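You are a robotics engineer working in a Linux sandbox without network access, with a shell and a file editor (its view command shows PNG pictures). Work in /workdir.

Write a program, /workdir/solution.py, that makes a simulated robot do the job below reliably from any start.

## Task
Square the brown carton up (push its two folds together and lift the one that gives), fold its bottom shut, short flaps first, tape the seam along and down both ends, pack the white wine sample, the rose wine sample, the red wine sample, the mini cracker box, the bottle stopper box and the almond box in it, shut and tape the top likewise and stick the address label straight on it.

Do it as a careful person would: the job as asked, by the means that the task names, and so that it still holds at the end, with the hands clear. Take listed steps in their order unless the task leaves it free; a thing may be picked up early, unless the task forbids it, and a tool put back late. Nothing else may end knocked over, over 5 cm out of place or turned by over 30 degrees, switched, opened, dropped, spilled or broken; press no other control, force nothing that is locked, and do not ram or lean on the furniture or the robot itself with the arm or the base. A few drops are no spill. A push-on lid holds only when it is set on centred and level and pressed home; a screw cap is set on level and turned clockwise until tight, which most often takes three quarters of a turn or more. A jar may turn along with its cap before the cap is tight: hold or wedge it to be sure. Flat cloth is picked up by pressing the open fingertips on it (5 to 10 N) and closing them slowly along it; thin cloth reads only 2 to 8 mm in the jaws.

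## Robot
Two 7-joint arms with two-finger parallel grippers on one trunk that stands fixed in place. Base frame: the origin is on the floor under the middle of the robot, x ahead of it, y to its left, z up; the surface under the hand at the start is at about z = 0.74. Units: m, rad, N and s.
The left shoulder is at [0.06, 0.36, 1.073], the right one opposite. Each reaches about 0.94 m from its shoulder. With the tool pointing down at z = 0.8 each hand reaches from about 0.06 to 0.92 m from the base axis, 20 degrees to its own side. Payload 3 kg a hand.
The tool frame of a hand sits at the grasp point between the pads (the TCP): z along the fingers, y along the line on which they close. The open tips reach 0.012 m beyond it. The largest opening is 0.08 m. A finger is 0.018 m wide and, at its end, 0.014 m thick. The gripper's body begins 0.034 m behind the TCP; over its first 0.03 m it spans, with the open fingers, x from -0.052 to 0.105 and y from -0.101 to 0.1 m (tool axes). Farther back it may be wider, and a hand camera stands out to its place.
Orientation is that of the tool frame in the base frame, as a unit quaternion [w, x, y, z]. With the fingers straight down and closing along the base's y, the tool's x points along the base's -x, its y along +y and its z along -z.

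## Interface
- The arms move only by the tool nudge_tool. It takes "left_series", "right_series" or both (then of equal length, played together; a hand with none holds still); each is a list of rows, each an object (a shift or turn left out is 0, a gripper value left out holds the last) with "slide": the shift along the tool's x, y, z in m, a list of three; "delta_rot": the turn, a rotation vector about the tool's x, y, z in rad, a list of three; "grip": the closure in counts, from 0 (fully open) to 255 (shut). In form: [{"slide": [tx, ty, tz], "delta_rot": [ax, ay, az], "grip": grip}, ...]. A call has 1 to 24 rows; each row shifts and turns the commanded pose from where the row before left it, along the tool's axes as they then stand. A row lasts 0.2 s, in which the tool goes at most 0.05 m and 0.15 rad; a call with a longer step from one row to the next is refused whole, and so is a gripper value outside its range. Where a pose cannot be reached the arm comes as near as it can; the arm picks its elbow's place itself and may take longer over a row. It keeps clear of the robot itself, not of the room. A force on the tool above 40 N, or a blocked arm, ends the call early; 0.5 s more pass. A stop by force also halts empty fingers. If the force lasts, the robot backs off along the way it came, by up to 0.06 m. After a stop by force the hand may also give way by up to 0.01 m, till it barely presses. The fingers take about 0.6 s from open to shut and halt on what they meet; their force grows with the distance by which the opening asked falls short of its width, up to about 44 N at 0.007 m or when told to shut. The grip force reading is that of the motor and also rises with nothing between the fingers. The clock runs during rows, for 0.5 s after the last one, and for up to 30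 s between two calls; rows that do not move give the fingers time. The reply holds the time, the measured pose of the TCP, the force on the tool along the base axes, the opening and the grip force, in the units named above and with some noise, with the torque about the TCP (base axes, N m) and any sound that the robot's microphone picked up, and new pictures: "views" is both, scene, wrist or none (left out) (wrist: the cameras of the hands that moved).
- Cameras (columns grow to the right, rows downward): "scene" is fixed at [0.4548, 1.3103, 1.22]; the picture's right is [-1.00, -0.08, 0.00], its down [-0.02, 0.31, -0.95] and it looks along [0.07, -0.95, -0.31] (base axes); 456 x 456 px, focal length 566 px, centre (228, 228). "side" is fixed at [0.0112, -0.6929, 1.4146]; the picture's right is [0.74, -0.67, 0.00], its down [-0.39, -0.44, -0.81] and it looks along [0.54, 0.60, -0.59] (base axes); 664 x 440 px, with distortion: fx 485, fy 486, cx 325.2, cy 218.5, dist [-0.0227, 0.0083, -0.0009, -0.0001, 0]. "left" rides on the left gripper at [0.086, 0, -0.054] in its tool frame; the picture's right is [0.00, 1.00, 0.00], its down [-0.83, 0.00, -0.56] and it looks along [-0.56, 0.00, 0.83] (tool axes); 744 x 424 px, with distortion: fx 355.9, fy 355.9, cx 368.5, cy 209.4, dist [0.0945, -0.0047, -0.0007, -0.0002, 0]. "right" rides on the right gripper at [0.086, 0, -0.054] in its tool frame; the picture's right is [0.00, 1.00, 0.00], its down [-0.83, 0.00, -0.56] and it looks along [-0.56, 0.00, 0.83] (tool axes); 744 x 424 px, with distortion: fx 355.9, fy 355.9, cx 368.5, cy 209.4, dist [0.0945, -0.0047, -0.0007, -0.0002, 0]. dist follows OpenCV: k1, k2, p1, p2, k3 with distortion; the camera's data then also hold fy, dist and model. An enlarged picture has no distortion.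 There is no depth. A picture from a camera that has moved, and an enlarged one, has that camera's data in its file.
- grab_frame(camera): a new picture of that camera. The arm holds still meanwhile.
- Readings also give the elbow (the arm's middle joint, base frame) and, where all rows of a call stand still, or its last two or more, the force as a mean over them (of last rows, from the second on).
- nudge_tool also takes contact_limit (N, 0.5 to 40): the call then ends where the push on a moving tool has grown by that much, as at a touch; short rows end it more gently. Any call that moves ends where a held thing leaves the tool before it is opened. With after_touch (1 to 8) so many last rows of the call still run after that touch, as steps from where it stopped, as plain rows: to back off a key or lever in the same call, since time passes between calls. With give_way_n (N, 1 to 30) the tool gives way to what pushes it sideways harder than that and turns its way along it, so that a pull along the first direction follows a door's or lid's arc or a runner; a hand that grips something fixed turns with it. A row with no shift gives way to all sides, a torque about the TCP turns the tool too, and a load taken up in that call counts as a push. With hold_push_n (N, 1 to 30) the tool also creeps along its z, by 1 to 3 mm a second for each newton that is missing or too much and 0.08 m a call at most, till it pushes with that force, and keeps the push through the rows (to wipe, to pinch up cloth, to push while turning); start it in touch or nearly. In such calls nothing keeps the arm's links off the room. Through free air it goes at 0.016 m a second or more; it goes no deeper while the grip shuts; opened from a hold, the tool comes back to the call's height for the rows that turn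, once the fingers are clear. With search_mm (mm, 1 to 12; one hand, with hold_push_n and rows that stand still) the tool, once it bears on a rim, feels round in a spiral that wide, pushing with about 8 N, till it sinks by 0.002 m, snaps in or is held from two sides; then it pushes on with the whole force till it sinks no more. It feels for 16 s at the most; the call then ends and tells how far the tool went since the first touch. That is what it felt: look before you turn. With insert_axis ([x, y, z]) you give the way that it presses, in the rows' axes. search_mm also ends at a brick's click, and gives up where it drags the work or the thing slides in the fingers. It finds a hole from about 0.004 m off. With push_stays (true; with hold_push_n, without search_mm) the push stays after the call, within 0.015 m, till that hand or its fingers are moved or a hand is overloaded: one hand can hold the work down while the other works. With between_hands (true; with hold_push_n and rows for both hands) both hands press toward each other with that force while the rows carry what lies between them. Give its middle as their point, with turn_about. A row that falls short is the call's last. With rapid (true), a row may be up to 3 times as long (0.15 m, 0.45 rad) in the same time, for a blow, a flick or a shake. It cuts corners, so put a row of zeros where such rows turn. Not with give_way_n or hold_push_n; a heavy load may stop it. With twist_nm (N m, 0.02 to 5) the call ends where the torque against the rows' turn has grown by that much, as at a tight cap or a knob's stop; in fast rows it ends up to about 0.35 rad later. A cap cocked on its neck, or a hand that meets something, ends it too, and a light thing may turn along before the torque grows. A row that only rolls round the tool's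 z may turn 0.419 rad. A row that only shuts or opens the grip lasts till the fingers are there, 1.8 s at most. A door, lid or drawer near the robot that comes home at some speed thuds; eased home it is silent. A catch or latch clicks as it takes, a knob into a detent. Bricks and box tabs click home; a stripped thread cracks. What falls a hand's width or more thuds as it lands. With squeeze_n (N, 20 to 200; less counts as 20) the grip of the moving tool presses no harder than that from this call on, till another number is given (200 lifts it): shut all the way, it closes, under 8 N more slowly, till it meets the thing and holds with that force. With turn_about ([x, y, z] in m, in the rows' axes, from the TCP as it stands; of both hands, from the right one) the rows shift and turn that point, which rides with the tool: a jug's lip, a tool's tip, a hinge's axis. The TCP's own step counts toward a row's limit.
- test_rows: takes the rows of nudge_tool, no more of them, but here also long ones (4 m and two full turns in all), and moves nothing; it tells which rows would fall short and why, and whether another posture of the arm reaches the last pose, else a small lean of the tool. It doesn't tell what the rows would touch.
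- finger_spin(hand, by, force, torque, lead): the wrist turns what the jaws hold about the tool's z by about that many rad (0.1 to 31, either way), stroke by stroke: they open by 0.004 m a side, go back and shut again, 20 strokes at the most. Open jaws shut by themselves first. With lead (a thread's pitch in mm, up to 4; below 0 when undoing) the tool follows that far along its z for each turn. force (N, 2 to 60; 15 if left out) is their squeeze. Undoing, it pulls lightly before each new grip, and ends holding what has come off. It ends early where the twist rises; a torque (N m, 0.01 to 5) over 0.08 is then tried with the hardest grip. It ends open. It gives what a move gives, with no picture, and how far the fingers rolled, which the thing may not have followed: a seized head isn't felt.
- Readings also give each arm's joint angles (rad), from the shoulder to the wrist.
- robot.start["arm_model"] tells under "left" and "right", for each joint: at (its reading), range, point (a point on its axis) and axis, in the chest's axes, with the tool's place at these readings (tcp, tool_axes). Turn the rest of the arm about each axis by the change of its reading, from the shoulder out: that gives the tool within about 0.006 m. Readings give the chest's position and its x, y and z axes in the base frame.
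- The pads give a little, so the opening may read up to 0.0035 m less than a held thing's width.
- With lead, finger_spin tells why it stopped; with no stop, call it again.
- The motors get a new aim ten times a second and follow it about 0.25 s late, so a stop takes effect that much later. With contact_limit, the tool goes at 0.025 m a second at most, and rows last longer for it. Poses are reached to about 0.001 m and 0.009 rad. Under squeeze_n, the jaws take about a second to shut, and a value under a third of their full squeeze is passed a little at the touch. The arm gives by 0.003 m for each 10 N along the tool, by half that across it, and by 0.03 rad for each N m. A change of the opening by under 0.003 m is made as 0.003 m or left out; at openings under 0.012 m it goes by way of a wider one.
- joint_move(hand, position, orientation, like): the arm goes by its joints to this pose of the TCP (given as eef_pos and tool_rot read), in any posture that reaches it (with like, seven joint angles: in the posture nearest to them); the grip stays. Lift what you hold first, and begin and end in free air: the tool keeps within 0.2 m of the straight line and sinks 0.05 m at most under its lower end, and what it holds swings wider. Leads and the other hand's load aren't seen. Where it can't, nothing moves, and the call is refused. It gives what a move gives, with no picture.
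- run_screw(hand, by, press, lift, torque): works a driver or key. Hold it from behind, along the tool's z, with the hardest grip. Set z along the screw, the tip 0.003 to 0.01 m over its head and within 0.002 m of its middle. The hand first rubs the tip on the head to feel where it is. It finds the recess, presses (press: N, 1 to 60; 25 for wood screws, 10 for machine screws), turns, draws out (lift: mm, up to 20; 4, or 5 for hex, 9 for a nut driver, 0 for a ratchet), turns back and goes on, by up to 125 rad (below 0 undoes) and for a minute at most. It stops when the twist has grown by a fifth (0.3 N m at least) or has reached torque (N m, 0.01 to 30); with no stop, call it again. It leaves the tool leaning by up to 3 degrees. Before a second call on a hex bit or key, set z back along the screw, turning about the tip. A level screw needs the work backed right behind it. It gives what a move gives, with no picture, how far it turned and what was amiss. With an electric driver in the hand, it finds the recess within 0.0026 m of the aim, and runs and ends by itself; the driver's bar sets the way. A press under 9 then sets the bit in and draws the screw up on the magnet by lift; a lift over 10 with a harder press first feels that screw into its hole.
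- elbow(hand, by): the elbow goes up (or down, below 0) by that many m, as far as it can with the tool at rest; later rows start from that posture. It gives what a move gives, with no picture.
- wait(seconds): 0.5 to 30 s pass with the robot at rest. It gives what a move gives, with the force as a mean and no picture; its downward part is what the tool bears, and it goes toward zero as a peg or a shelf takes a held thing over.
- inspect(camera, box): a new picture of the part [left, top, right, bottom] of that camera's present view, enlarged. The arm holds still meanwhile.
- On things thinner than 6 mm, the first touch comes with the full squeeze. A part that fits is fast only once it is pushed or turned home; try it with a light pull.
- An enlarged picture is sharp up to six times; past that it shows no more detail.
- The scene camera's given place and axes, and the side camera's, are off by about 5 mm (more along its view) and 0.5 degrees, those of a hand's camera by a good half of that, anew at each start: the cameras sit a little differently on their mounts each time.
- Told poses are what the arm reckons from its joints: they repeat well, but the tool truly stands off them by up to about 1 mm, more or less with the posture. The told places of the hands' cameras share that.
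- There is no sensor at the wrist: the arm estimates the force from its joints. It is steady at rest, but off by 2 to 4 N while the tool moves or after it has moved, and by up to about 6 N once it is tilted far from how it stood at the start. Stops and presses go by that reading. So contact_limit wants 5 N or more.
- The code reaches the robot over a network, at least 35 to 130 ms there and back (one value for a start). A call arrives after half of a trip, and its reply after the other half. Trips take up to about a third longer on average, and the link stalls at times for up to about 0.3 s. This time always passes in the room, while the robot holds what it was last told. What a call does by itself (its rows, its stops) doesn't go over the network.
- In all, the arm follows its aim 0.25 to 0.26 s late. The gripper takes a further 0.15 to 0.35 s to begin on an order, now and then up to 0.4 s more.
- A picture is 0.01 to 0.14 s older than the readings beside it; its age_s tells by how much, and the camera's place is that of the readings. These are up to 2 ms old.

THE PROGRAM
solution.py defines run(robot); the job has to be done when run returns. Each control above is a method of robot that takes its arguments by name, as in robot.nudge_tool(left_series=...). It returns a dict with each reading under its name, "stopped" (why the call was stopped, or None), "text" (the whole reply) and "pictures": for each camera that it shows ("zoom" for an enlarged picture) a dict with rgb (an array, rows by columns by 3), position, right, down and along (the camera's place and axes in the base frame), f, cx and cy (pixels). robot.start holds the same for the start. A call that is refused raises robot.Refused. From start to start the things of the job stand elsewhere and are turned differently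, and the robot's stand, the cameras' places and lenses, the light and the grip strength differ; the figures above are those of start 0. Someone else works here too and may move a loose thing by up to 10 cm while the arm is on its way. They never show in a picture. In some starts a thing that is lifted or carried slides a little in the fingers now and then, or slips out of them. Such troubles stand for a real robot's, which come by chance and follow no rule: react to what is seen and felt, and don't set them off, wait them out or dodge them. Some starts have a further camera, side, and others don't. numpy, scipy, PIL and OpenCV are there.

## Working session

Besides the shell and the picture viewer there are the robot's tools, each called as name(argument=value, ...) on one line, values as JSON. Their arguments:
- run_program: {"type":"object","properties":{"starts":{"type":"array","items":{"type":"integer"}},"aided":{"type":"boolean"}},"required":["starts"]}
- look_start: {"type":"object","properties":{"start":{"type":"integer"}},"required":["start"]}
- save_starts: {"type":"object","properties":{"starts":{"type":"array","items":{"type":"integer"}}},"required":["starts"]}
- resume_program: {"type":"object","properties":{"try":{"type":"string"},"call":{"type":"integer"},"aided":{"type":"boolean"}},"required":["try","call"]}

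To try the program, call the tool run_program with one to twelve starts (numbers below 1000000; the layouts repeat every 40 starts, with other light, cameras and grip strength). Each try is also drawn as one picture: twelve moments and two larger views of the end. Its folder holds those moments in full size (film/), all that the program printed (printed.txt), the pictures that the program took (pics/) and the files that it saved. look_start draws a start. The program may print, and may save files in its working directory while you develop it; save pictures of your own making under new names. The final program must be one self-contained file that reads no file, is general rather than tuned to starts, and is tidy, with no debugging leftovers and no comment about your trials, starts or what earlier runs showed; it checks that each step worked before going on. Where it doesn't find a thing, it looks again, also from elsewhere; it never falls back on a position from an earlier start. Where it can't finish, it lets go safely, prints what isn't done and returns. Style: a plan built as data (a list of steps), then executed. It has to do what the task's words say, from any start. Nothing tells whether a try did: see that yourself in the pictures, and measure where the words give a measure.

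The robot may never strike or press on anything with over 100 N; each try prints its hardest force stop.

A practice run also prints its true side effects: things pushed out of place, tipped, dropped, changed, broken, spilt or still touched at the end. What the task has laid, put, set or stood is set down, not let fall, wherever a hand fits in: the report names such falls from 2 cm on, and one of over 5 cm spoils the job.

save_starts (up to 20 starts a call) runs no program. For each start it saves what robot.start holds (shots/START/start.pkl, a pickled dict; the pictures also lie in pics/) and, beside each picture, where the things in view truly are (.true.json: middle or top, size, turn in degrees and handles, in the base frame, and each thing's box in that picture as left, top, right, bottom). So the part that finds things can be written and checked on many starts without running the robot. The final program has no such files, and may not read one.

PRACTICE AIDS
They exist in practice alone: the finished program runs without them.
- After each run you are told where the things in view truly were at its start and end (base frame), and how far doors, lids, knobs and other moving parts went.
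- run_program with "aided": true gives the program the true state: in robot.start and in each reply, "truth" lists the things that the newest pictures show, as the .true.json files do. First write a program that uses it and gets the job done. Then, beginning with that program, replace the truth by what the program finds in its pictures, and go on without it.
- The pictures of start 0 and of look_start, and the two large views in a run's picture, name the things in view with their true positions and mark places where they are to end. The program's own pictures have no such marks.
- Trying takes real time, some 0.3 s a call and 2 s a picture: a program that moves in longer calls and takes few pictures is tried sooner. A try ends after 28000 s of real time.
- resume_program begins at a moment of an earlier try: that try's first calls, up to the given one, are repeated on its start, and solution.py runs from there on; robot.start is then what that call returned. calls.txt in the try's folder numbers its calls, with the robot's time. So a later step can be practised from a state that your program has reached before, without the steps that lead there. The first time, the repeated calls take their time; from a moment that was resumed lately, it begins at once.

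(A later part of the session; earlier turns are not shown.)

```bash
cd /workdir && cat src/g_carry.py src/k_pack.py src/x_plan.py src/y_run.py
```

```text
# ---------------------------------------------------------------- taking things and setting them down

@dataclass(frozen=True)
class Hold:
    """How a hand takes a thing across its width: at which end the camera is, how far off its grip, how tilted."""
    hand: str
    end: int
    offset: float
    pitch: float = 0
    roll: float = 0
    margin: float = 0.011

    def pose(self, place):
        rotation = turn(place.across, self.pitch) @ turn(place.along, self.roll) @ aimed(-UP, self.end * place.along)
        deeper = 0.01 * max(abs(sin(self.pitch)), abs(sin(self.roll)))
        return place.outer(place.shape.grip - (self.end * self.offset, 0, deeper)), rotation

    @property
    def level(self):
        """The hold as it is once the pads have rolled the thing square to themselves."""
        return replace(self, roll=0)

    def opening(self, place):
        return place.shape.width + 2 * self.margin

    def way(self, place):
        """Four poses that lead from free air down to the thing."""
        pose = self.pose(place)
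        return [*rising(self.hand, pose, FREE)[::-1], moved(pose, 0.05 * UP), pose]

    def twist(self, pose):
        """How far the wrist is wound from the middle of its range."""
        return wrap(bearing(pose[1][:, 0]) - bearing(pose[0] - SHOULDER[self.hand]) - 135 * SIDE[self.hand])

    def onward(self, place, goal):
        """The poses that take the thing on to a goal, if there is one, turning the way round that the wrist can."""
        def wound(pose):
            return bearing(pose[0] - SHOULDER[self.hand]) + self.twist(pose)

        if goal is None:
            return []
        first = moved(self.pose(place), 0.045 * UP)
        if goal[1][2, 2] > -0.3:
            ahead = turn(UP, np.clip(wrap(place.yaw), -25, 25) - place.yaw) @ first[1]
            return self.onward(place, (first[0], ahead)) + [goal]
        yaw = wound(goal) - wound(first)
        unwound = goal[0], turn(UP, -yaw) @ goal[1]
        return [(p, turn(UP, share * yaw) @ rotation) for share in np.linspace(0, 1, 4)
                for p, rotation in [between(first, unwound, share)]]

    def suits(self, rig, place, others, goal=None):
        pose, balls = self.pose(place), hand_balls(self.opening(place), *self.way(place))
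        return (abs(self.twist(pose)) < 150 and stretch(self.hand, wrist(pose)) > 0.335
                and (balls[:, 2] - balls[:, 3]).min() > TABLE + 0.003 and room(balls, [place]) > 0
                and room(balls, others) > (0.001 if place.shape in SHAPES[GUN] else 0.003)
                and rig.comfort(self.hand, self.way(place) + self.onward(place, goal)) > 0.1)


GUN_HOLD = Hold(RIGHT, -1, 0, margin=0.014)
PACKING_HOLDS = [Hold(LEFT, end, 0.005, margin=margin) for margin in (0.011, 0.007) for end in (-1, 1)]
MOVING_HOLDS = sorted((Hold(hand, end, offset, pitch, roll, margin) for hand in HANDS for end in (-1, 1)
                       for offset in (0, 0.018, -0.018) for pitch in (0, 15, -15, 30, -30, 45, -45)
                       for roll in (0, 15, -15, 27, -27) for margin in (0.011, 0.007)),
                      key=lambda hold: abs(hold.pitch) + 2 * abs(hold.roll) + 600 * abs(hold.offset)
                      - 5000 * hold.margin + 200 * (hold.hand == RIGHT))
PLAIN_HOLDS = [Hold(hand, end, 0) for hand in (RIGHT, LEFT) for end in (1, -1)]
GUN_HOLDS = [GUN_HOLD, *sorted((hold for hold in MOVING_HOLDS if not hold.offset), key=lambda hold: hold.hand == LEFT)]


def first_hold(job, name, holds, goal=None):
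    place, others = job.eyes.places[name], job.eyes.others(name)
    return next((hold for hold in holds
                 if not (name == FRAIL and hold.roll) and hold.suits(job.rig, place, others, goal)), None)


def approach(job, hold, place, goal):
    """Brings an open hand over a thing, in a posture from which it can carry the thing to a goal."""
    rig, way = job.rig, hold.way(place)
    if np.linalg.norm(rig.aim[OTHER[hold.hand]][0] - way[0][0]) < 0.4:
        rig.rest(OTHER[hold.hand])
    rig.rise(hold.hand, FREE)
    rig.grip({hold.hand: hold.opening(place)})
    rig.swing(hold.hand, *way, *hold.onward(place, goal), beside=place_balls(job.box)[:, :3])
    rig.move(hold.hand, way[1])


def grip_lightly(rig, hand, width):
    """Closes the jaws till they just bear on a frail thing. Their last stroke is the shortest that they can make."""
    for deeper in (0, 0.001):
        rig.grip({hand: width + 0.007}, squeeze=200)
        for gap in (0.0019, 0.0007, 0, -0.0006):
            if rig.width(hand) > width + 0.0005 - deeper / 2:
                rig.grip({hand: width + gap - deeper})
        if rig.squeeze(hand) > 1.4:
            return


def take(job, name, holds, goal):
    """Grips a thing with the first of some holds that suits, and tells which; None if it turns out that none does."""
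    rig, eyes, shape = job.rig, job.eyes, job.eyes.places[name].shape
    for _ in range(5):
        seen, hold = eyes.places[name], first_hold(job, name, holds, goal)
        if not hold or (name == GUN and seen.shape is not shape):
            return None
        hand = hold.hand
        log('   ', name, *vars(hold).values())  # dev
        approach(job, hold, seen, goal)
        view = eyes.view(hand)
        rig.move(hand, hold.way(seen)[2])
        place = eyes.locate(name, view, eyes.view(hand))
        place.yaw = seen.yaw + wrap(place.yaw - seen.yaw, place.shape.yaws.stop)
        if (place.shape is not seen.shape or np.linalg.norm(place.middle - seen.middle) > 0.01
                or abs(place.yaw - seen.yaw) > 10):
            continue
        if rig.aim[hand][0][2] > FREE:
            approach(job, hold, place, goal)
        *_, near, grasp = hold.way(place)
        rig.move(hand, near, moved(grasp, 0.03 * UP), pace=0.01)
        if rig.move(hand, grasp, pace=0.004, touch=8):
            continue
        if name == FRAIL:
            grip_lightly(rig, hand, place.shape.width)
        else:
            rig.grip({hand: 0}, squeeze=200 if shape is FLAT_GUN else 20)
        if name == FRAIL: log('    frail', rig.width(hand), rig.reading[hand + "_gripper_force"])  # dev
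        if rig.holds(hand) and abs(rig.width(hand) - place.shape.width) < 0.008:
            job.held = name, hold
            return hold
        rig.grip({hand: hold.opening(place)})
    raise Trouble(f"the {name} was not caught")


def low_way(job, poses):
    """A way for the hand that holds something, lifted just clear of all things, so that its load cannot fall far."""
    name, hold = job.held
    place, others = job.eyes.places[name], job.eyes.others(name)
    p, rotation = hold.pose(place)
    load = np.vstack([HAND_BALLS, finger_balls(place.shape.width),
                      carried(place_balls(place), (-p @ rotation, rotation.T))])
    way, lifts = poses[:1] + in_steps(poses, 0.02, 0.12), []
    for pose in way:
        balls = carried(load, pose)
        least = max(0, TABLE + 0.045 - (balls[:, 2] - balls[:, 3]).min())
        lifts.append(next(lift for lift in least + np.arange(0, 1, 0.01)
                          if room(balls + (0, 0, lift, 0), others) > 0.012))
    steps = np.abs(np.arange(len(way)) - np.arange(len(way))[:, None])
    return [moved(pose, lift * UP) for pose, lift in zip(way, (lifts - 0.05 * np.maximum(0, steps - 1)).max(1))]


def carry(job, *poses):
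    """Takes what a hand holds through some poses, or over them where things are in the way."""
    hand = job.held[1].hand
    job.rig.move(hand, *low_way(job, [job.rig.aim[hand], *poses]), gently=True, pace=0.028)


def put_at(job, place):
    """Carries what a hand holds to a place, lowers it till it is felt to stand, and looks how it has come to lie."""
    rig, name, hold = job.rig, job.held[0], job.held[1].level
    *above, _, pose = hold.way(place)
    carry(job, *hold.onward(place, rig.aim[hold.hand])[::-1])
    rig.move(hold.hand, moved(pose, 0.02 * UP), gently=True)
    rig.move(hold.hand, moved(pose, -0.003 * UP * (name != FRAIL)), pace=0.002, touch=6)
    rig.grip({hold.hand: hold.opening(place)})
    job.eyes.places[name], job.held = place, None
    rig.move(hold.hand, *above[::-1])
    job.eyes.locate(name, job.eyes.view(hold.hand))


def dragging_ways(job, name):
    """Ways for a hand's fingertips down onto a thing and on toward free room, the best first, each with its hand."""
    place, others = job.eyes.places[name], job.eyes.others(name)
    top, underside = place.outer(place.shape.top + TIP * UP), place.shape.underside
    haven = vec(0.55, job.gun_home.middle[1] if name == GUN else 0.45, TABLE)
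    directions = [heading(place.yaw + angle) for angle in range(0, 360, 45)]
    shifts = ([0.1 * way for way in directions[2::4]] if underside
              else [r * way for r in (0.1, 0.05) for way in directions])
    hands = sorted(HANDS, key=lambda hand: SIDE[hand] * (job.box.middle - top)[1])

    def merit(shift):
        stops = [replace(place, middle=place.middle + share * shift) for share in (0.3, 0.6, 0.9)]
        gaps = [room(place_balls(stop), others) for stop in stops]
        handy = place.shape.width and not underside and any(hold.suits(job.rig, stops[-1], others)
                                                            for hold in PLAIN_HOLDS)
        tried = sum(math.dist(top + shift, point) < 0.025 for point in job.dragged)
        return (gaps[-1] + 3 * np.minimum(gaps, 0).sum() - 0.6 * math.dist(top + shift, haven) + 0.08 * handy
                - 0.04 * tried + 0.4 * underside * shift @ place.across)

    for shift in sorted(shifts, key=merit, reverse=True)[:5]:
        for hand, lean, toward, camera in product(hands, (0, 20, 35, 45), directions, directions):
            first = top, leaning(toward, lean, camera)
            if (lean or toward is directions[0]) and 0.335 < stretch(hand, wrist(first)) < 0.82:
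                poses = [*rising(hand, first, FREE)[::-1], moved(first, 0.09 * UP), first, moved(first, shift)]
                if (covered(poses[-1][0], job.eyes.places["table"], -0.05)
                        and room(carried(HAND_BALLS, first), [place]) > 0
                        and room(hand_balls(0, *in_steps(poses, 0.04, 1)), others) > -0.008
                        and job.rig.comfort(hand, poses) > 0.1):
                    yield hand, poses


def drag_thing(job, name):
    """Draws a thing that no hand can take toward free room. Tells whether there was a way to try that."""
    rig = job.rig
    for hand, poses in dragging_ways(job, name):
        _, over, near, first, last = poses
        log('    drag', name, hand, first[0], last[0], first[1][:, 2])  # dev
        job.dragged += first[0], last[0]
        rig.rest(OTHER[hand])
        rig.rise(hand, FREE)
        rig.grip({hand: 0})
        rig.swing(hand, *poses)
        rig.move(hand, over, near, pace=0.02)
        if rig.move(hand, (at_height(first[0], TABLE + 0.022), first[1]), pace=0.002, touch=6):
            rig.shift(hand, last[0] - first[0], pace=0.005, hold_push_n=-7 * first[1][2, 2])
        rig.shift(hand, -0.03 * first[1][:, 2])
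        job.eyes.locate(name)
        return True
    return False


# ---------------------------------------------------------------- shifting the box and turning it over

def wall_pose(hand, press, middle, across, roll=0, toe=0):
    """An open hand with its fingertips on a long wall, at one side of a point in the box, rolled with the box.

    The toe angle puts more of the squeeze on the near finger, or below zero on the far one.
    """
    outward = SIDE[hand] * across
    rotation = turn(across, roll) @ leaning(outward, 80, UP) @ turn(AHEAD, SIDE[hand] * toe)
    return middle + outward * (WIDTH / 2 + 0.004 - press) - TIP * rotation[:, 2], rotation


def wall_poses(stops, press):
    return {hand: [wall_pose(hand, press, *stop) for stop in stops] for hand in HANDS}


def quarter_turns(box, spot):
    """Two quarter turns, each a list of (grip point, across, roll, toe): onto the box's end, and on onto its bottom.

    The fingers nearer to the box's middle bear its weight, so they get most of the squeeze.
    """
    def stops(first, last, across, roll, toe):
        return [(first, box.across, roll, toe), (at_height(first, 0.99), box.across, roll, toe),
                (at_height((first + last) / 2, 0.99), unit(box.across + across), roll + 45, toe),
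                (at_height(last, 0.99), across, roll + 90, toe), (last, across, roll + 90, toe)]

    level = TABLE + LENGTH / 2 + 0.062
    return (stops(box.at(-0.06, 0, -0.04), at_height(box.at(0.055), level), box.across, -30, -0.4),
            stops(at_height(box.at(0.009), level), at_height(spot.at(0.06), UPRIGHT - 0.015), spot.across, -90, 1))


def turning_stage(box):
    first, second = quarter_turns(box, box)
    swept = carried(block_balls((-0.17, -0.09, -0.17), (0.17, 0.09, -0.15)), (box.middle, box.axes))
    return Stage([(hand, OPEN, way + wall_poses(second[-1:], -0.03)[hand])
                  for hand, way in wall_poses(first + second, 0).items()], [swept])


def come_to_walls(rig, stops):
    rig.grip({LEFT: OPEN, RIGHT: OPEN})
    for hand, way in wall_poses(stops, -0.03).items():
        rig.swing(hand, moved(way[0], (FREE - way[0][0][2]) * UP + 0.05 * SIDE[hand] * stops[0][1]), *way)


def leave_walls(rig, box):
    rig.follow({hand: [moved(rig.aim[hand], 0.04 * SIDE[hand] * box.across + 0.25 * UP)] for hand in HANDS})


def centre_box(job):
    """Slides the box back to its spot between both hands, if it has strayed."""
    rig, box, spot = job.rig, job.box, job.spot
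    if math.dist(box.middle[:2], spot.middle[:2]) < 0.025 and abs(box.yaw - spot.yaw) < 7 and taping_slack(box) > 0:
        return
    folds = job.eyes.box(HANDS, *FOLD_STATES)
    stops = [(at_height(place.at(0.06), box.middle[2] - 0.012), place.across) for place in (job.box, spot)]
    come_to_walls(rig, stops)
    rig.follow(wall_poses(stops[:1], -0.03))
    rig.follow(wall_poses(stops, 0.003), pace=0.004, swing=0.03, pressing=True)
    rig.follow(wall_poses(stops[1:], -0.03), pace=0.006)
    leave_walls(rig, spot)
    job.eyes.places["carton"] = box_at(spot.middle, spot.yaw, box.middle[2])
    job.eyes.box(HANDS, folds)


def roll_box(rig, stops):
    """Squeezes the box between the hands, takes it through a quarter turn and sets it down."""
    middle, *attitude = stops[-1]
    rig.follow(wall_poses(stops[:1], -0.03))
    rig.follow(wall_poses(stops[:1], 0.0055), pace=0.004, pressing=True)
    rig.follow(wall_poses(stops[1:-1] + [(middle + 0.012 * UP, *attitude)], 0.0055),
               pace=0.02, swing=0.1, gently=True, pressing=True)
    if ZOOMS: peek('scene')  # dev
    rig.follow(wall_poses([(middle - 0.002 * UP, *attitude)], 0.0055), pace=0.002, pressing=True)
    rig.follow(wall_poses(stops[-1:], -0.03), pace=0.006)


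def turn_over(job):
    rig, eyes = job.rig, job.eyes
    job.creased, job.rolled = set(), False
    done = eyes.quarters_turned()
    if done == 2:
        return
    turns = quarter_turns(job.box, job.spot)[done:]
    come_to_walls(rig, sum(turns, []))
    for stops in turns:
        roll_box(rig, stops)
    eyes.places["carton"] = job.spot
    leave_walls(rig, job.spot)
    if eyes.quarters_turned() < 2:
        raise Trouble("the box has not turned with the hands")


# ---------------------------------------------------------------- packing

def inside_pose(box, along, z):
    """The left hand in the open box, which it fills from side to side; it leans to get nearer to an end."""
    lean = np.interp(along, [-0.0255, -0.013, 0.008, 0.0245], [-10, 0, 0, 10])
    return at_height(box.at(along, -0.0255), z), leaning(-box.along, lean, box.across)


def packing_goal(box):
    return inside_pose(box, 0, 0.82)


def shove(rig, box, item, z):
    """Clears a gap beside an item with the backs of the fingers, unless something lies in their way."""
    beside, (near, far) = -0.016 * np.sign(item.along), item.gap
    rig.grip({LEFT: 0})
    rig.move(LEFT, inside_pose(box, beside, z + 0.026), pace=0.02)
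    if not rig.move(LEFT, inside_pose(box, beside, z + 0.008), inside_pose(box, (near + far) / 2, z),
                    pace=0.003, touch=8):
        rig.grip({LEFT: far - near - 0.028})
        rig.grip({LEFT: far - near - 0.036})


def lower_item(rig, box, item):
    """Lowers the held item to its place in the box. Tells whether it has come to stand on something else."""
    rig.move(LEFT, inside_pose(box, 0, 0.88), gently=True, pace=0.02)
    if not rig.move(LEFT, inside_pose(box, item.along, item.height + 0.015), pace=0.004, touch=8):
        rig.move(LEFT, inside_pose(box, item.along, item.height), pace=0.002, touch=6)
    return rig.aim[LEFT][0][2] > item.height + 0.012


def put_in(job, item):
    rig, eyes = job.rig, job.eyes
    eyes.box([RIGHT], STANDING)
    box, width = job.box, rig.width(LEFT)
    carry(job, *job.held[1].onward(eyes.places[item.name], packing_goal(box)))
    stacked = lower_item(rig, box, item)
    if stacked and item is ITEMS[-2]:  # the middle has to stay free for the last item
        item = replace(ITEMS[0], name=item.name)
        stacked = lower_item(rig, box, item)
    z = rig.aim[LEFT][0][2] if stacked else TABLE + 0.039
    rig.grip({LEFT: width + 0.012})
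    job.held = None
    rig.shift(LEFT, 0.025 * UP, pace=0.01)
    if item.gap:
        shove(rig, box, item, z)
    rig.move(LEFT, inside_pose(box, 0, 0.88), inside_pose(box, 0, 1.04), pace=0.03)


def is_packed(job, item):
    over = inside_pose(job.box, 0, 1.04)
    if sum(apart(job.rig.aim[LEFT], over)) > 0.05:
        job.rig.swing(LEFT, over)
    return job.eyes.in_box(job.eyes.view(LEFT), item.name)


def pack(job, item):
    centre_box(job)
    try:
        for _ in range(3):
            job.eyes.come_to_watch(job.box, RIGHT)
            fallen_in = covered(job.eyes.places[item.name].middle, job.box, -0.015)
            if fallen_in or take(job, item.name, PACKING_HOLDS, packing_goal(job.box)):
                break
            clear_items(job, busy_room(box_work(job)), [item.name])
        else:
            raise Trouble(f"the {item.name} cannot be got at")
    except Unseen as unseen:
        print(f"{unseen} on the table; looking into the box")
    if job.held:
        put_in(job, item)
    if not is_packed(job, item):
        raise Trouble(f"the {item.name} is not in the box")
    del job.eyes.places[item.name]
    packed(item)  # dev


# ---------------------------------------------------------------- the plan

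class Job:
    """The robot and what is known of the work so far."""

    def __init__(self, robot):
        self.rig = Rig(robot)
        self.eyes = Eyes(self.rig)
        self.flat = self.spot = self.tube = self.gun_home = self.held = self.pinch = None
        self.squeezed = self.rolled = False
        self.creased, self.dragged = set(), []

    @property
    def box(self):
        return self.eyes.places["carton"]

    def crowding(self, balls):
        """The cost of taking up room: little for an item in the way, more for the gun, most for what must stay."""
        weights = {"leaflet": 3, "label": 3, GUN: 0.3, "table": 0, "carton": 0}
        return sum(weight * (gap < 0.008) * (1 + 10 * (0.008 - gap)) for name, place in self.eyes.places.items()
                   if (weight := weights.get(name, 0.015)) for gap in [room(balls, [place])])


def look_round(job):
    missing = job.eyes.learn(job.eyes.survey())
    for name, place in job.eyes.places.items(): compare(name, place, 0.003)  # dev
    for name in missing:
        job.eyes.locate(name)
    job.gun_home = job.eyes.places[GUN]


def put_back(job):
    """Sets down what a hand holds where it was taken; if the arm sticks on the way, it goes round by its joints."""
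    rig, (name, hold) = job.rig, job.held
    try:
        if rig.aim[hold.hand][1][2, 0] > 0.5:
            carry(job, ready_pose(job.spot))
        put_at(job, job.eyes.places[name])
    except Trouble:
        if rig.holds(hold.hand):
            rig.rise(hold.hand, FREE)
            rig.swing(hold.hand, *hold.way(job.eyes.places[name]))
        raise


def clear_hands(job):
    """Takes the hands off the work and rests them. What they hold is put back, what they lost is looked for."""
    rig, (name, hold) = job.rig, job.held or (None, None)
    empty = [hand for hand in HANDS if not (hold and hand == hold.hand and rig.holds(hand))]
    lost = hold and hold.hand in empty
    if lost:
        job.eyes.places[name] = replace(job.eyes.places[name], middle=at_height(rig.pose(hold.hand)[0], TABLE))
    with suppress(Trouble):
        rig.follow({hand: [moved(rig.pose(hand), -0.03 * rig.pose(hand)[1][:, 2])] for hand in empty}, pace=0.01)
    for hand in sorted(empty, key=lambda hand: -rig.pose(hand)[0][2]) * 2:  # one may have to wait for the other
        with suppress(Trouble):
            rig.rest(hand)
    for hand in empty:
        rig.swing(hand, REST[hand])
    if lost:
        with suppress(Unseen):
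            job.eyes.locate(name)
        job.held = None
    elif hold:
        put_back(job)
        rig.rest(*HANDS)


@dataclass(frozen=True)
class Step:
    """A step of the plan. Each looks at the state of the work first and checks its result, so it can be tried again."""
    name: str
    action: object
    arguments: tuple = ()
    attempts: int = 4
    needed: bool = True


PLAN = [
    Step("look round", look_round),
    Step("make room", make_room, attempts=7),
    Step("square the carton up", square_up, attempts=6),
    Step("stand the carton bottom up", stand_up),
    Step("fold the bottom shut", fold_flaps),
    Step("tape the bottom", tape_seam, (box_work,), attempts=10),
    Step("lay the tape gun aside", put_gun_away, (box_work,), attempts=6),
    Step("turn the box over", turn_over),
    *(Step(f"pack the {item.name}", pack, (item,)) for item in ITEMS),
    Step("fold the top shut", fold_flaps),
    Step("tape the top", tape_seam, (label_work,), attempts=10),
    Step("put the tape gun back", put_gun_away, (label_work,), needed=False),
    Step("stick the label on", stick_label),
    Step("press the label down", press_label, attempts=2),
    Step("take the hands clear", clear_hands),
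]


def carry_out(job, step):
    """Tells whether a step worked within its attempts."""
    mishaps = Trouble, job.rig.robot.Refused
    for _ in range(step.attempts):
        try:
            if job.held:
                clear_hands(job)
            step.action(job, *step.arguments)
            return True
        except mishaps as mishap:
            print(f"{step.name}: {mishap}")
            trouble(job)  # dev
            with suppress(*mishaps):
                clear_hands(job)
    return False


def run(robot):
    job, undone = Job(robot), list(PLAN)
    for step in PLAN:
        if carry_out(job, step):
            undone.remove(step)
        elif step.needed:
            break
    print("Not done: " + "; ".join(step.name for step in undone) if undone
          else "The parcel is packed, taped and labelled.")
```

```bash
cd /workdir && cat src/f_eyes.py; ls runs/119_start265/pics | grep png | sed -n '145,185p' | tr '\n' ' '
```

```text
# ---------------------------------------------------------------- finding things

# Two rounds of places (x, y, z, yaw, tilt) from which the left hand looks; the right hand mirrors them.
VANTAGES = (
    [(0.56, 0.2, 1.15, 25, 8), (0.66, 0.42, 1.14, -35, 12), (0.5, 0.58, 1.13, 45, 12), (0.6, 0.33, 1.17, 85, 12)],
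    [(0.5, 0.25, 1.22, 0, 15), (0.62, 0.5, 1.1, -60, 5), (0.52, 0.52, 1.2, 20, 20), (0.58, 0.25, 1.12, 60, 20)],
)


def guess_at(place):
    def faces(values):
        return Place(vec(*values[:2], TABLE), values[2]).outer(place.shape.faces)

    return Guess(place.shape.paint, faces, vec(*place.middle[:2], place.yaw), vec(0.03, 0.03, 10))


def unmoved(view, last, place):
    """Whether a thing was found about where and as it last lay, and the newest view alone bears that out."""
    guess = guess_at(place)
    fit([view], [guess], (0.004,))
    log('.   unmoved %.2f' % guess.match, guess.seen, '%.3f' % math.dist(last.middle, place.middle))  # dev
    return place.shape is last.shape and math.dist(last.middle, place.middle) < 0.015 and guess.match > 0.4


def tube_faces(values):
    """The lying carton, from the middle and bearing of its upper wall and the angle at which its short walls stand."""
    x, y, yaw, angle = values
    back, top = -0.17 * cos(angle), 0.17 * sin(angle) + 0.004
    ring = np.array([(-0.122, 0, top), (0.122, 0, top), (back + 0.122, 0, 0), (back - 0.122, 0, 0)])
    rims = [corners + 0.136 * side * ACROSS
            for corners, side in ((ring, 1), (ring, -1), (np.roll(ring, 1, 0), -1), (np.roll(ring, 1, 0), 1))]
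    return Place(vec(x, y, TABLE), yaw).outer(np.stack(rims, 1))


def box_faces(hinges, values):
    """The standing box, from its middle, bearing and skew and the folds of its far, left, near and right flaps."""
    x, y, yaw, skew, *folds = values
    along, across = heading(yaw) * (LENGTH / 2 + 0.002), heading(yaw + 90 + skew) * (WIDTH / 2 + 0.002)
    foot = vec(x, y, TABLE) + [along - across, along + across, across - along, -along - across]
    faces = [foot]
    for a, b, fold, lower in zip(foot, np.roll(foot, -1, 0), folds, (0.004, 0, 0.004, 0)):
        hinge = (hinges - TABLE - lower) * UP
        tip = hinge + FLAP * (UP * cos(fold) + heading(bearing(b - a) + 90) * sin(fold))
        faces += [[a, b, b + hinge, a + hinge], [a + hinge, b + hinge, b + tip, a + tip]]
    return np.array(faces)


def turned_faces(values):
    """The box with one side shut, as a block: from its middle and bearing, and its length and height as it stands."""
    x, y, yaw, length, height = values
    half = vec(length / 2, WIDTH / 2 + 0.002, 0)
    return Place(vec(x, y, TABLE), yaw).outer(block_faces(-half, half + height * UP))


def seam_contrast(view, box, along=np.linspace(-0.11, 0.11, 23), up=0.003):
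    """How much the hue on both sides of the seam differs from that of the card farther out."""
    across = (-0.055, -0.047, 0.047, 0.055, -0.01, -0.007, 0.007, 0.01)
    hues = view.colours(box.outer(grid(along, across, up)).reshape(len(across), -1, 3))[0][..., 1:]
    return np.linalg.norm([hues[4:6].mean(0), hues[6:].mean(0)] - np.median(hues[:4], 0), axis=2).min(0)


def far_hand(box):
    """The hand that has the shorter way to the box's far end."""
    return LEFT if box.at(0.2)[1] > -0.01 else RIGHT


def watch_pose(hand, box):
    """A hand beside and above the box, its camera looking at it."""
    outward = SIDE[hand] * box.across
    return at_height(box.middle + 0.27 * outward, 1.12), leaning(outward, 15, outward)


def slit_darkness(views, blank):
    """How much darker than the card the two slits are that a flat carton shows beside its middle."""
    lines = blank.outer(np.array([[(x, y, 0.012) for y in (-0.12, -0.1, -0.08, -0.06, 0.06, 0.08, 0.1, 0.12)]
                                  for x in np.arange(-0.045, -0.025, 0.001)]))
    seen = [view.colours(lines) for view in views]
    return sum(np.ptp(colours[..., 0], axis=0) @ (clear.min(0) == 1) for colours, clear in seen)


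class Eyes:
    """The hands' cameras, and the places where they last saw each thing."""

    def __init__(self, rig):
        self.rig = rig
        self.cameras = {hand: Camera() for hand in HANDS}
        self.vantages = list(VANTAGES)
        self.places = {}

    def view(self, hand):
        rig, other = self.rig, OTHER[hand]
        reply = rig.robot.grab_frame(camera=hand)
        view = View(self.cameras[hand], reply["pictures"][hand])
        arm = rig.arms[other].balls(rig.joints(other)[None])[0, :7]
        keep(self, hand, reply)  # dev
        view.hide(np.vstack([carried(finger_balls(rig.width(hand)), rig.pose(hand)),
                             hand_balls(rig.width(other), rig.pose(other)), np.insert(arm, 3, 0.07, 1)]))
        return view

    def survey(self):
        """Views of the whole table from both hands, from other places than the last time."""
        rig, views = self.rig, []
        self.vantages.reverse()
        rig.rest(*HANDS)
        rig.grip({LEFT: OPEN, RIGHT: OPEN})
        for x, y, z, yaw, tilt in self.vantages[0]:
            ways = {hand: heading(SIDE[hand] * yaw) for hand in HANDS}
            rig.follow({hand: [(vec(x, SIDE[hand] * y, z), leaning(way, tilt, -way))] for hand, way in ways.items()})
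            views += map(self.view, HANDS)
        rig.follow({hand: [REST[hand]] for hand in HANDS})
        return views

    def views_round(self, point):
        """Views of a point of the table from four sides."""
        rig, hand, views = self.rig, min(HANDS, key=lambda hand: stretch(hand, point)), []

        def pose(side):
            way = heading(bearing(point - SHOULDER[hand]) - side * SIDE[hand])
            out = at_height(point - 0.1 * way - SHOULDER[hand], 0)
            p = SHOULDER[hand] + unit(out) * np.clip(np.linalg.norm(out), 0.38, 0.66)
            return at_height(p, 1.13), leaning(way, 12, -way)

        poses = list(map(pose, (-85, 0, 90, 175)))
        rig.rest(OTHER[hand])
        rig.rise(hand, FREE)
        rig.grip({hand: OPEN})
        rig.swing(hand, *poses)
        for stop in poses:
            rig.move(hand, stop)
            views.append(self.view(hand))
        return views

    def others(self, *names):
        """The places of the things on the table, but for the named ones."""
        return [place for name, place in self.places.items() if name not in ("table", *names)]

    def find(self, views, name, shapes, near=None, despite=()):
        """The place of a thing that has one of the shapes, or None; near is a point within 0.15 m of it.

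        It is not looked for where other things were last seen, except those that it is looked for despite.
        """
        others, place, best = self.others(name, *despite), None, 0.0
        for view in views:
            view.screens = [other for other in others if other.middle[2] > TABLE]
        for shape in shapes:
            if best > 1.35 or (shape is TUMBLED_GUN and (place or "carton" in despite)):
                break
            cell = max(0.004, shape.size.max() / 80)
            chart = Chart(views, shape.paint, TABLE + shape.faces[..., 2].mean() * (name != "leaflet"), cell)
            if "table" in self.places:
                chart.painted *= covered(chart.points, self.places["table"], 0.005)
            if near is not None:
                chart.painted *= np.linalg.norm((chart.points - near)[..., :2], axis=2) < 0.15 + shape.size.max() / 2
            for other in others:
                if other.middle[2] == TABLE:
                    chart.painted *= ~covered(chart.points, other, 0.015 if other.shape.size[2] > 0.05 else 0.004)
            score, middle, yaw = chart.search(shape.faces, shape.yaws)
            guess = guess_at(Place(middle, yaw, shape))
            fit(views, [guess], (3 * cell, 1.5 * cell, cell))
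            log('.   find', name, '%.2f %.2f' % (score, guess.match), guess.seen, guess.values)  # dev
            if score > 0.15 and guess.match > shape.match and score + guess.match > max(best, 0.5):
                best, place = score + guess.match + 0.03, Place(vec(*guess.values[:2], TABLE), guess.values[2], shape)
        if name == "carton" and place:
            return max(place, Place(place.middle, place.yaw - 180, place.shape), key=lambda p: slit_darkness(views, p))
        return place

    def learn(self, views):
        """Finds all things, and from them the table's tones and the cameras' true places. Tells what is missing."""
        middle = block_balls((0.45, -0.55, TABLE), (0.9, 0.55, TABLE), 0.015)[None, :, :3]
        for camera in self.cameras.values():
            seen = np.vstack([colours[clear == 1] for colours, clear in
                              (view.colours(middle) for view in views if view.camera is camera)])
            camera.table += np.median(seen[np.abs(seen - np.median(seen, 0))[:, 1:].max(1) < 0.08], 0)
        self.places = {}
        for name, shapes in SHAPES.items():
            if place := self.find(views, name, shapes[:1]):
                self.places[name] = place
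        guesses = list(map(guess_at, self.places.values()))
        fit(views, guesses, (0.008, 0.004, 0.003), self.cameras.values())
        for place, guess in zip(self.places.values(), guesses):
            place.middle, place.yaw = vec(*guess.values[:2], TABLE), wrap(guess.values[2])
        return [name for name in SHAPES if name not in self.places]

    def locate(self, name, *views):
        """Finds a thing anew: in some views, or else from all round its last place, or else anywhere on the table."""
        shapes, last, despite = SHAPES[name], self.places.get(name), ["leaflet"] * (name == GUN)
        place = views and self.find(views, name, shapes, last.middle)
        if last and not (place and (name not in MOVABLE or unmoved(views[-1], last, place))):
            views = self.views_round(last.middle)
            place = self.find(views, name, shapes, despite=despite)
        for more in ([], ["carton", *MOVABLE]):
            if not place:
                views = [*views, *self.survey()]
                place = self.find(views, name, shapes, despite=despite + more)
        if not place:
            raise Unseen(f"the {name} is not to be seen")
        if name == GUN and last and math.dist(place.middle, last.middle) > 0.12:  # how it lies shows only from near by
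            place = self.find(self.views_round(place.middle), name, shapes, despite=despite) or place
        self.places[name] = place
        compare(name, place)  # dev
        return place

    def come_to_watch(self, box, *hands):
        for hand in hands:
            if sum(apart(self.rig.aim[hand], watch_pose(hand, box))) > 0.15:
                self.rig.swing(hand, watch_pose(hand, box))

    def watch(self, box, *hands):
        self.come_to_watch(box, *hands)
        return list(map(self.view, hands))

    def carton(self, views, faces, starts, spread):
        """The best fit of the opened carton from some sets of values, looking farther afield while it is poor."""
        shifts = sorted(grid(*[np.linspace(-0.1, 0.1, 7)] * 2), key=np.linalg.norm)
        best = Guess(CARD, faces, None, None)
        for shift in shifts:
            for values in starts:
                guess = Guess(CARD, faces, np.append(values[:2] + shift, values[2:]), spread)
                fit(views, [guess], (0.02, 0.012, 0.006, 0.004))
                best = max(best, guess, key=lambda one: one.match * (one.seen > 30))
            if best.match > 0.75:
                break
        log('    carton', best.values, best.seen, '%.2f' % best.match, shift)  # dev
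        if best.match < 0.5:
            raise Trouble("the carton is not as it should be")
        return best.values

    def tube(self, blank):
        """The lying carton's upper wall, and the angle of its short walls."""
        starts = [vec(*blank.at(foot + 0.17 * cos(angle))[:2], blank.yaw, angle)
                  for foot, angle in ((0.005, 80), (-0.01, 55), (-0.05, 25), (-0.085, 4))]
        x, y, yaw, angle = self.carton(self.watch(Place(blank.middle, 0), *HANDS), tube_faces, starts,
                                       vec(0.05, 0.05, 15, 20))
        compare('tube', Place(vec(x, y, angle), yaw))  # dev
        return Place(vec(x, y, TABLE + 0.002 + 0.17 * sin(angle)), yaw), angle

    def box(self, hands, *folds):
        """Finds the standing box anew, from guesses at its flaps' folds (far, left, near, right). Tells the folds."""
        box = self.places["carton"]
        hinges = box.middle[2]
        values = self.carton(self.watch(box, *hands), lambda values: box_faces(hinges, values),
                             [vec(*box.middle[:2], box.yaw, 0, *fold) for fold in folds],
                             vec(0.05, 0.05, 15, 0.2 if hinges == UPRIGHT else 3, 5, 5, 5, 5))
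        self.places["carton"] = box_at(values, values[2], hinges)
        compare('box', self.places["carton"])  # dev
        return values[4:]

    def quarters_turned(self):
        """Finds the box with its taped bottom anew: bottom up (0), on its end (1) or upright (2)."""
        box, sides = self.places["carton"], (ON_END - TABLE, BOTTOM_UP - TABLE)
        views = self.watch(box, *HANDS)
        starts = vec(*box.middle[:2], box.yaw, *sides), vec(*box.at(0.07)[:2], box.yaw, *sides[::-1])
        *middle, yaw, length, height = self.carton(views, turned_faces, starts, vec(0.05, 0.05, 15, 0.0005, 0.0005))
        taped = max(np.median(seam_contrast(view, box_at(middle, yaw, BOTTOM_UP))) for view in views)
        log('    NOTE turned %.2f' % taped)  # dev
        quarters = 1 if height > length else 0 if taped > 0.15 else 2
        self.places["carton"] = box_at(middle, yaw, (BOTTOM_UP, ON_END, UPRIGHT)[quarters])
        compare('box', self.places["carton"])  # dev
        return quarters

    def upright_flaps(self):
        """The hands at whose sides a long flap stands up."""
        box = self.places["carton"]
        views = self.watch(box, *HANDS)
        guess = Guess(CARD, lambda folds: box_faces(box.middle[2], [*box.middle[:2], box.yaw, 0, *folds]),
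                      vec(75, 0, 75, 0), np.full(4, 3))
        fit(views, [guess])
        shown = [np.concatenate([view.shows(guess.faces(guess.values), index, DIM_CARD) for view in views])
                 for index in (4, 8)]
        log('    NOTE flaps', *('%.1f' % points.mean() for points in shown))  # dev
        return {hand for hand, points in zip(HANDS, shown) if points.mean() > 0.45}

    def in_box(self, view, name):
        """Whether a view from above shows an item's paint inside the open box."""
        shape = SHAPES[name][0]
        points = self.places["carton"].outer(
            grid(np.arange(-0.11, 0.11, 0.004), np.arange(-0.075, 0.075, 0.004), -0.06))
        colours, clear = view.colours(points[None])
        share = (likeness(colours, shape.paint) * clear).sum() * 0.004 ** 2 / shape.size[:2].prod()
        log('    inbox', name, '%.2f' % share)  # dev
        return share > 0.15

    def gun_seat(self):
        """How far the gun has slid in the right hand (along the tool's x), and how it is tipped between the pads."""
        (p, rotation), view = self.rig.pose(RIGHT), self.view(RIGHT)

        def held(points, values=np.zeros(5)):
            turned = (points - GRIP) @ IN_HAND @ (turn(UP, values[4]) @ turn(ACROSS, values[3])).T
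            return (turned + values[:3]) @ rotation.T + p

        def beginning(paint, mark, shifts, tipped):
            """How far from a mark on the gun, toward its roller, a paint begins."""
            points = mark + grid(shifts, np.linspace(-0.004, 0.004, 5), 0)
            colours, _ = view.colours(held(points, vec(0, 0, 0, tipped, 0)).reshape(5, -1, 3))
            return shifts[np.argmin(np.cumsum(likeness(colours, paint).mean(0) - 0.5))]

        view.clear[:] = 1
        butt = beginning(RED, vec(-0.152, -0.018, 0.017), np.arange(0.04, 0.12, 0.001), 0)
        if butt > 0.045:
            log('    handle %.1f [0 0 0 0 far]' % (-1000 * butt), true_seat(p, rotation))  # dev
            return -butt, 0
        guess = Guess(RED, partial(held, block_faces(*HANDLE)), np.zeros(5), vec(0.02, 0.003, 0.001, 10, 2))
        fit([view], [guess], (0.005, 0.002, 0.001))
        slid = -beginning(AMBER, PLATE_EDGE, np.arange(-0.008, 0.018, 0.00025), guess.values[3])
        log('    handle %.1f' % (slid * 1000), np.round(guess.values * [1000, 1000, 1000, 1, 1], 1), '%.2f' % guess.match, true_seat(p, rotation))  # dev
        return slid, guess.values[3]

    def tape(self):
        """Whether tape lies all along the seam and down both ends."""
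        box, far = self.places["carton"], far_hand(self.places["carton"])
        tops, ends = [], []
        for hand, end in ((far, 1), (OTHER[far], -1)):
            outward = unit(end * box.along + 0.4 * SIDE[hand] * box.across)
            self.rig.swing(hand, (box.at(0.14 * end, 0.09 * SIDE[hand], 0.1), leaning(outward, 10, outward)))
            view = self.view(hand)
            self.rig.swing(hand, watch_pose(hand, box))
            tops.append(seam_contrast(view, box))
            ends.append(seam_contrast(view, box, end * CORNER, np.linspace(-0.012, -0.024, 4)))
            log('    tape', end, np.round(tops[-1][::2] * 100).astype(int), np.round(100 * seam_contrast(view, box, end * CORNER, 0.003 - np.arange(0.01, 0.08, 0.005))).astype(int))  # dev
        return np.concatenate([np.max(tops, 0), *ends]).min() > 0.07

    def stuck_label(self):
        """The label's place on top of the box, or None."""
        box, label = self.places["carton"], SHAPES["label"][0]
        shape = replace(label, faces=label.faces * (1, 1, 0) + (UPRIGHT + 0.003 - TABLE) * UP)
        place = self.find(self.watch(box, *HANDS), "label", [shape], box.middle, ["carton"])
        return place if place and covered(place.middle, box, 0) else None
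524_right.png 526_right.png 547_right.png 549_right.png 551_right.png 553_right.png 557_left.png 558_right.png 560_left.png 561_right.png 563_left.png 564_right.png 566_left.png 567_right.png 572_left.png 573_right.png 575_left.png 576_right.png 578_left.png 579_right.png 581_left.png 582_right.png 586_left.png 587_right.png 591_right.png 593_right.png 600_right.png 602_right.png 604_right.png 606_right.png 610_left.png 611_right.png 613_left.png 614_right.png 616_left.png 617_right.png 619_left.png 620_right.png 625_left.png 626_right.png 628_left.png 
```

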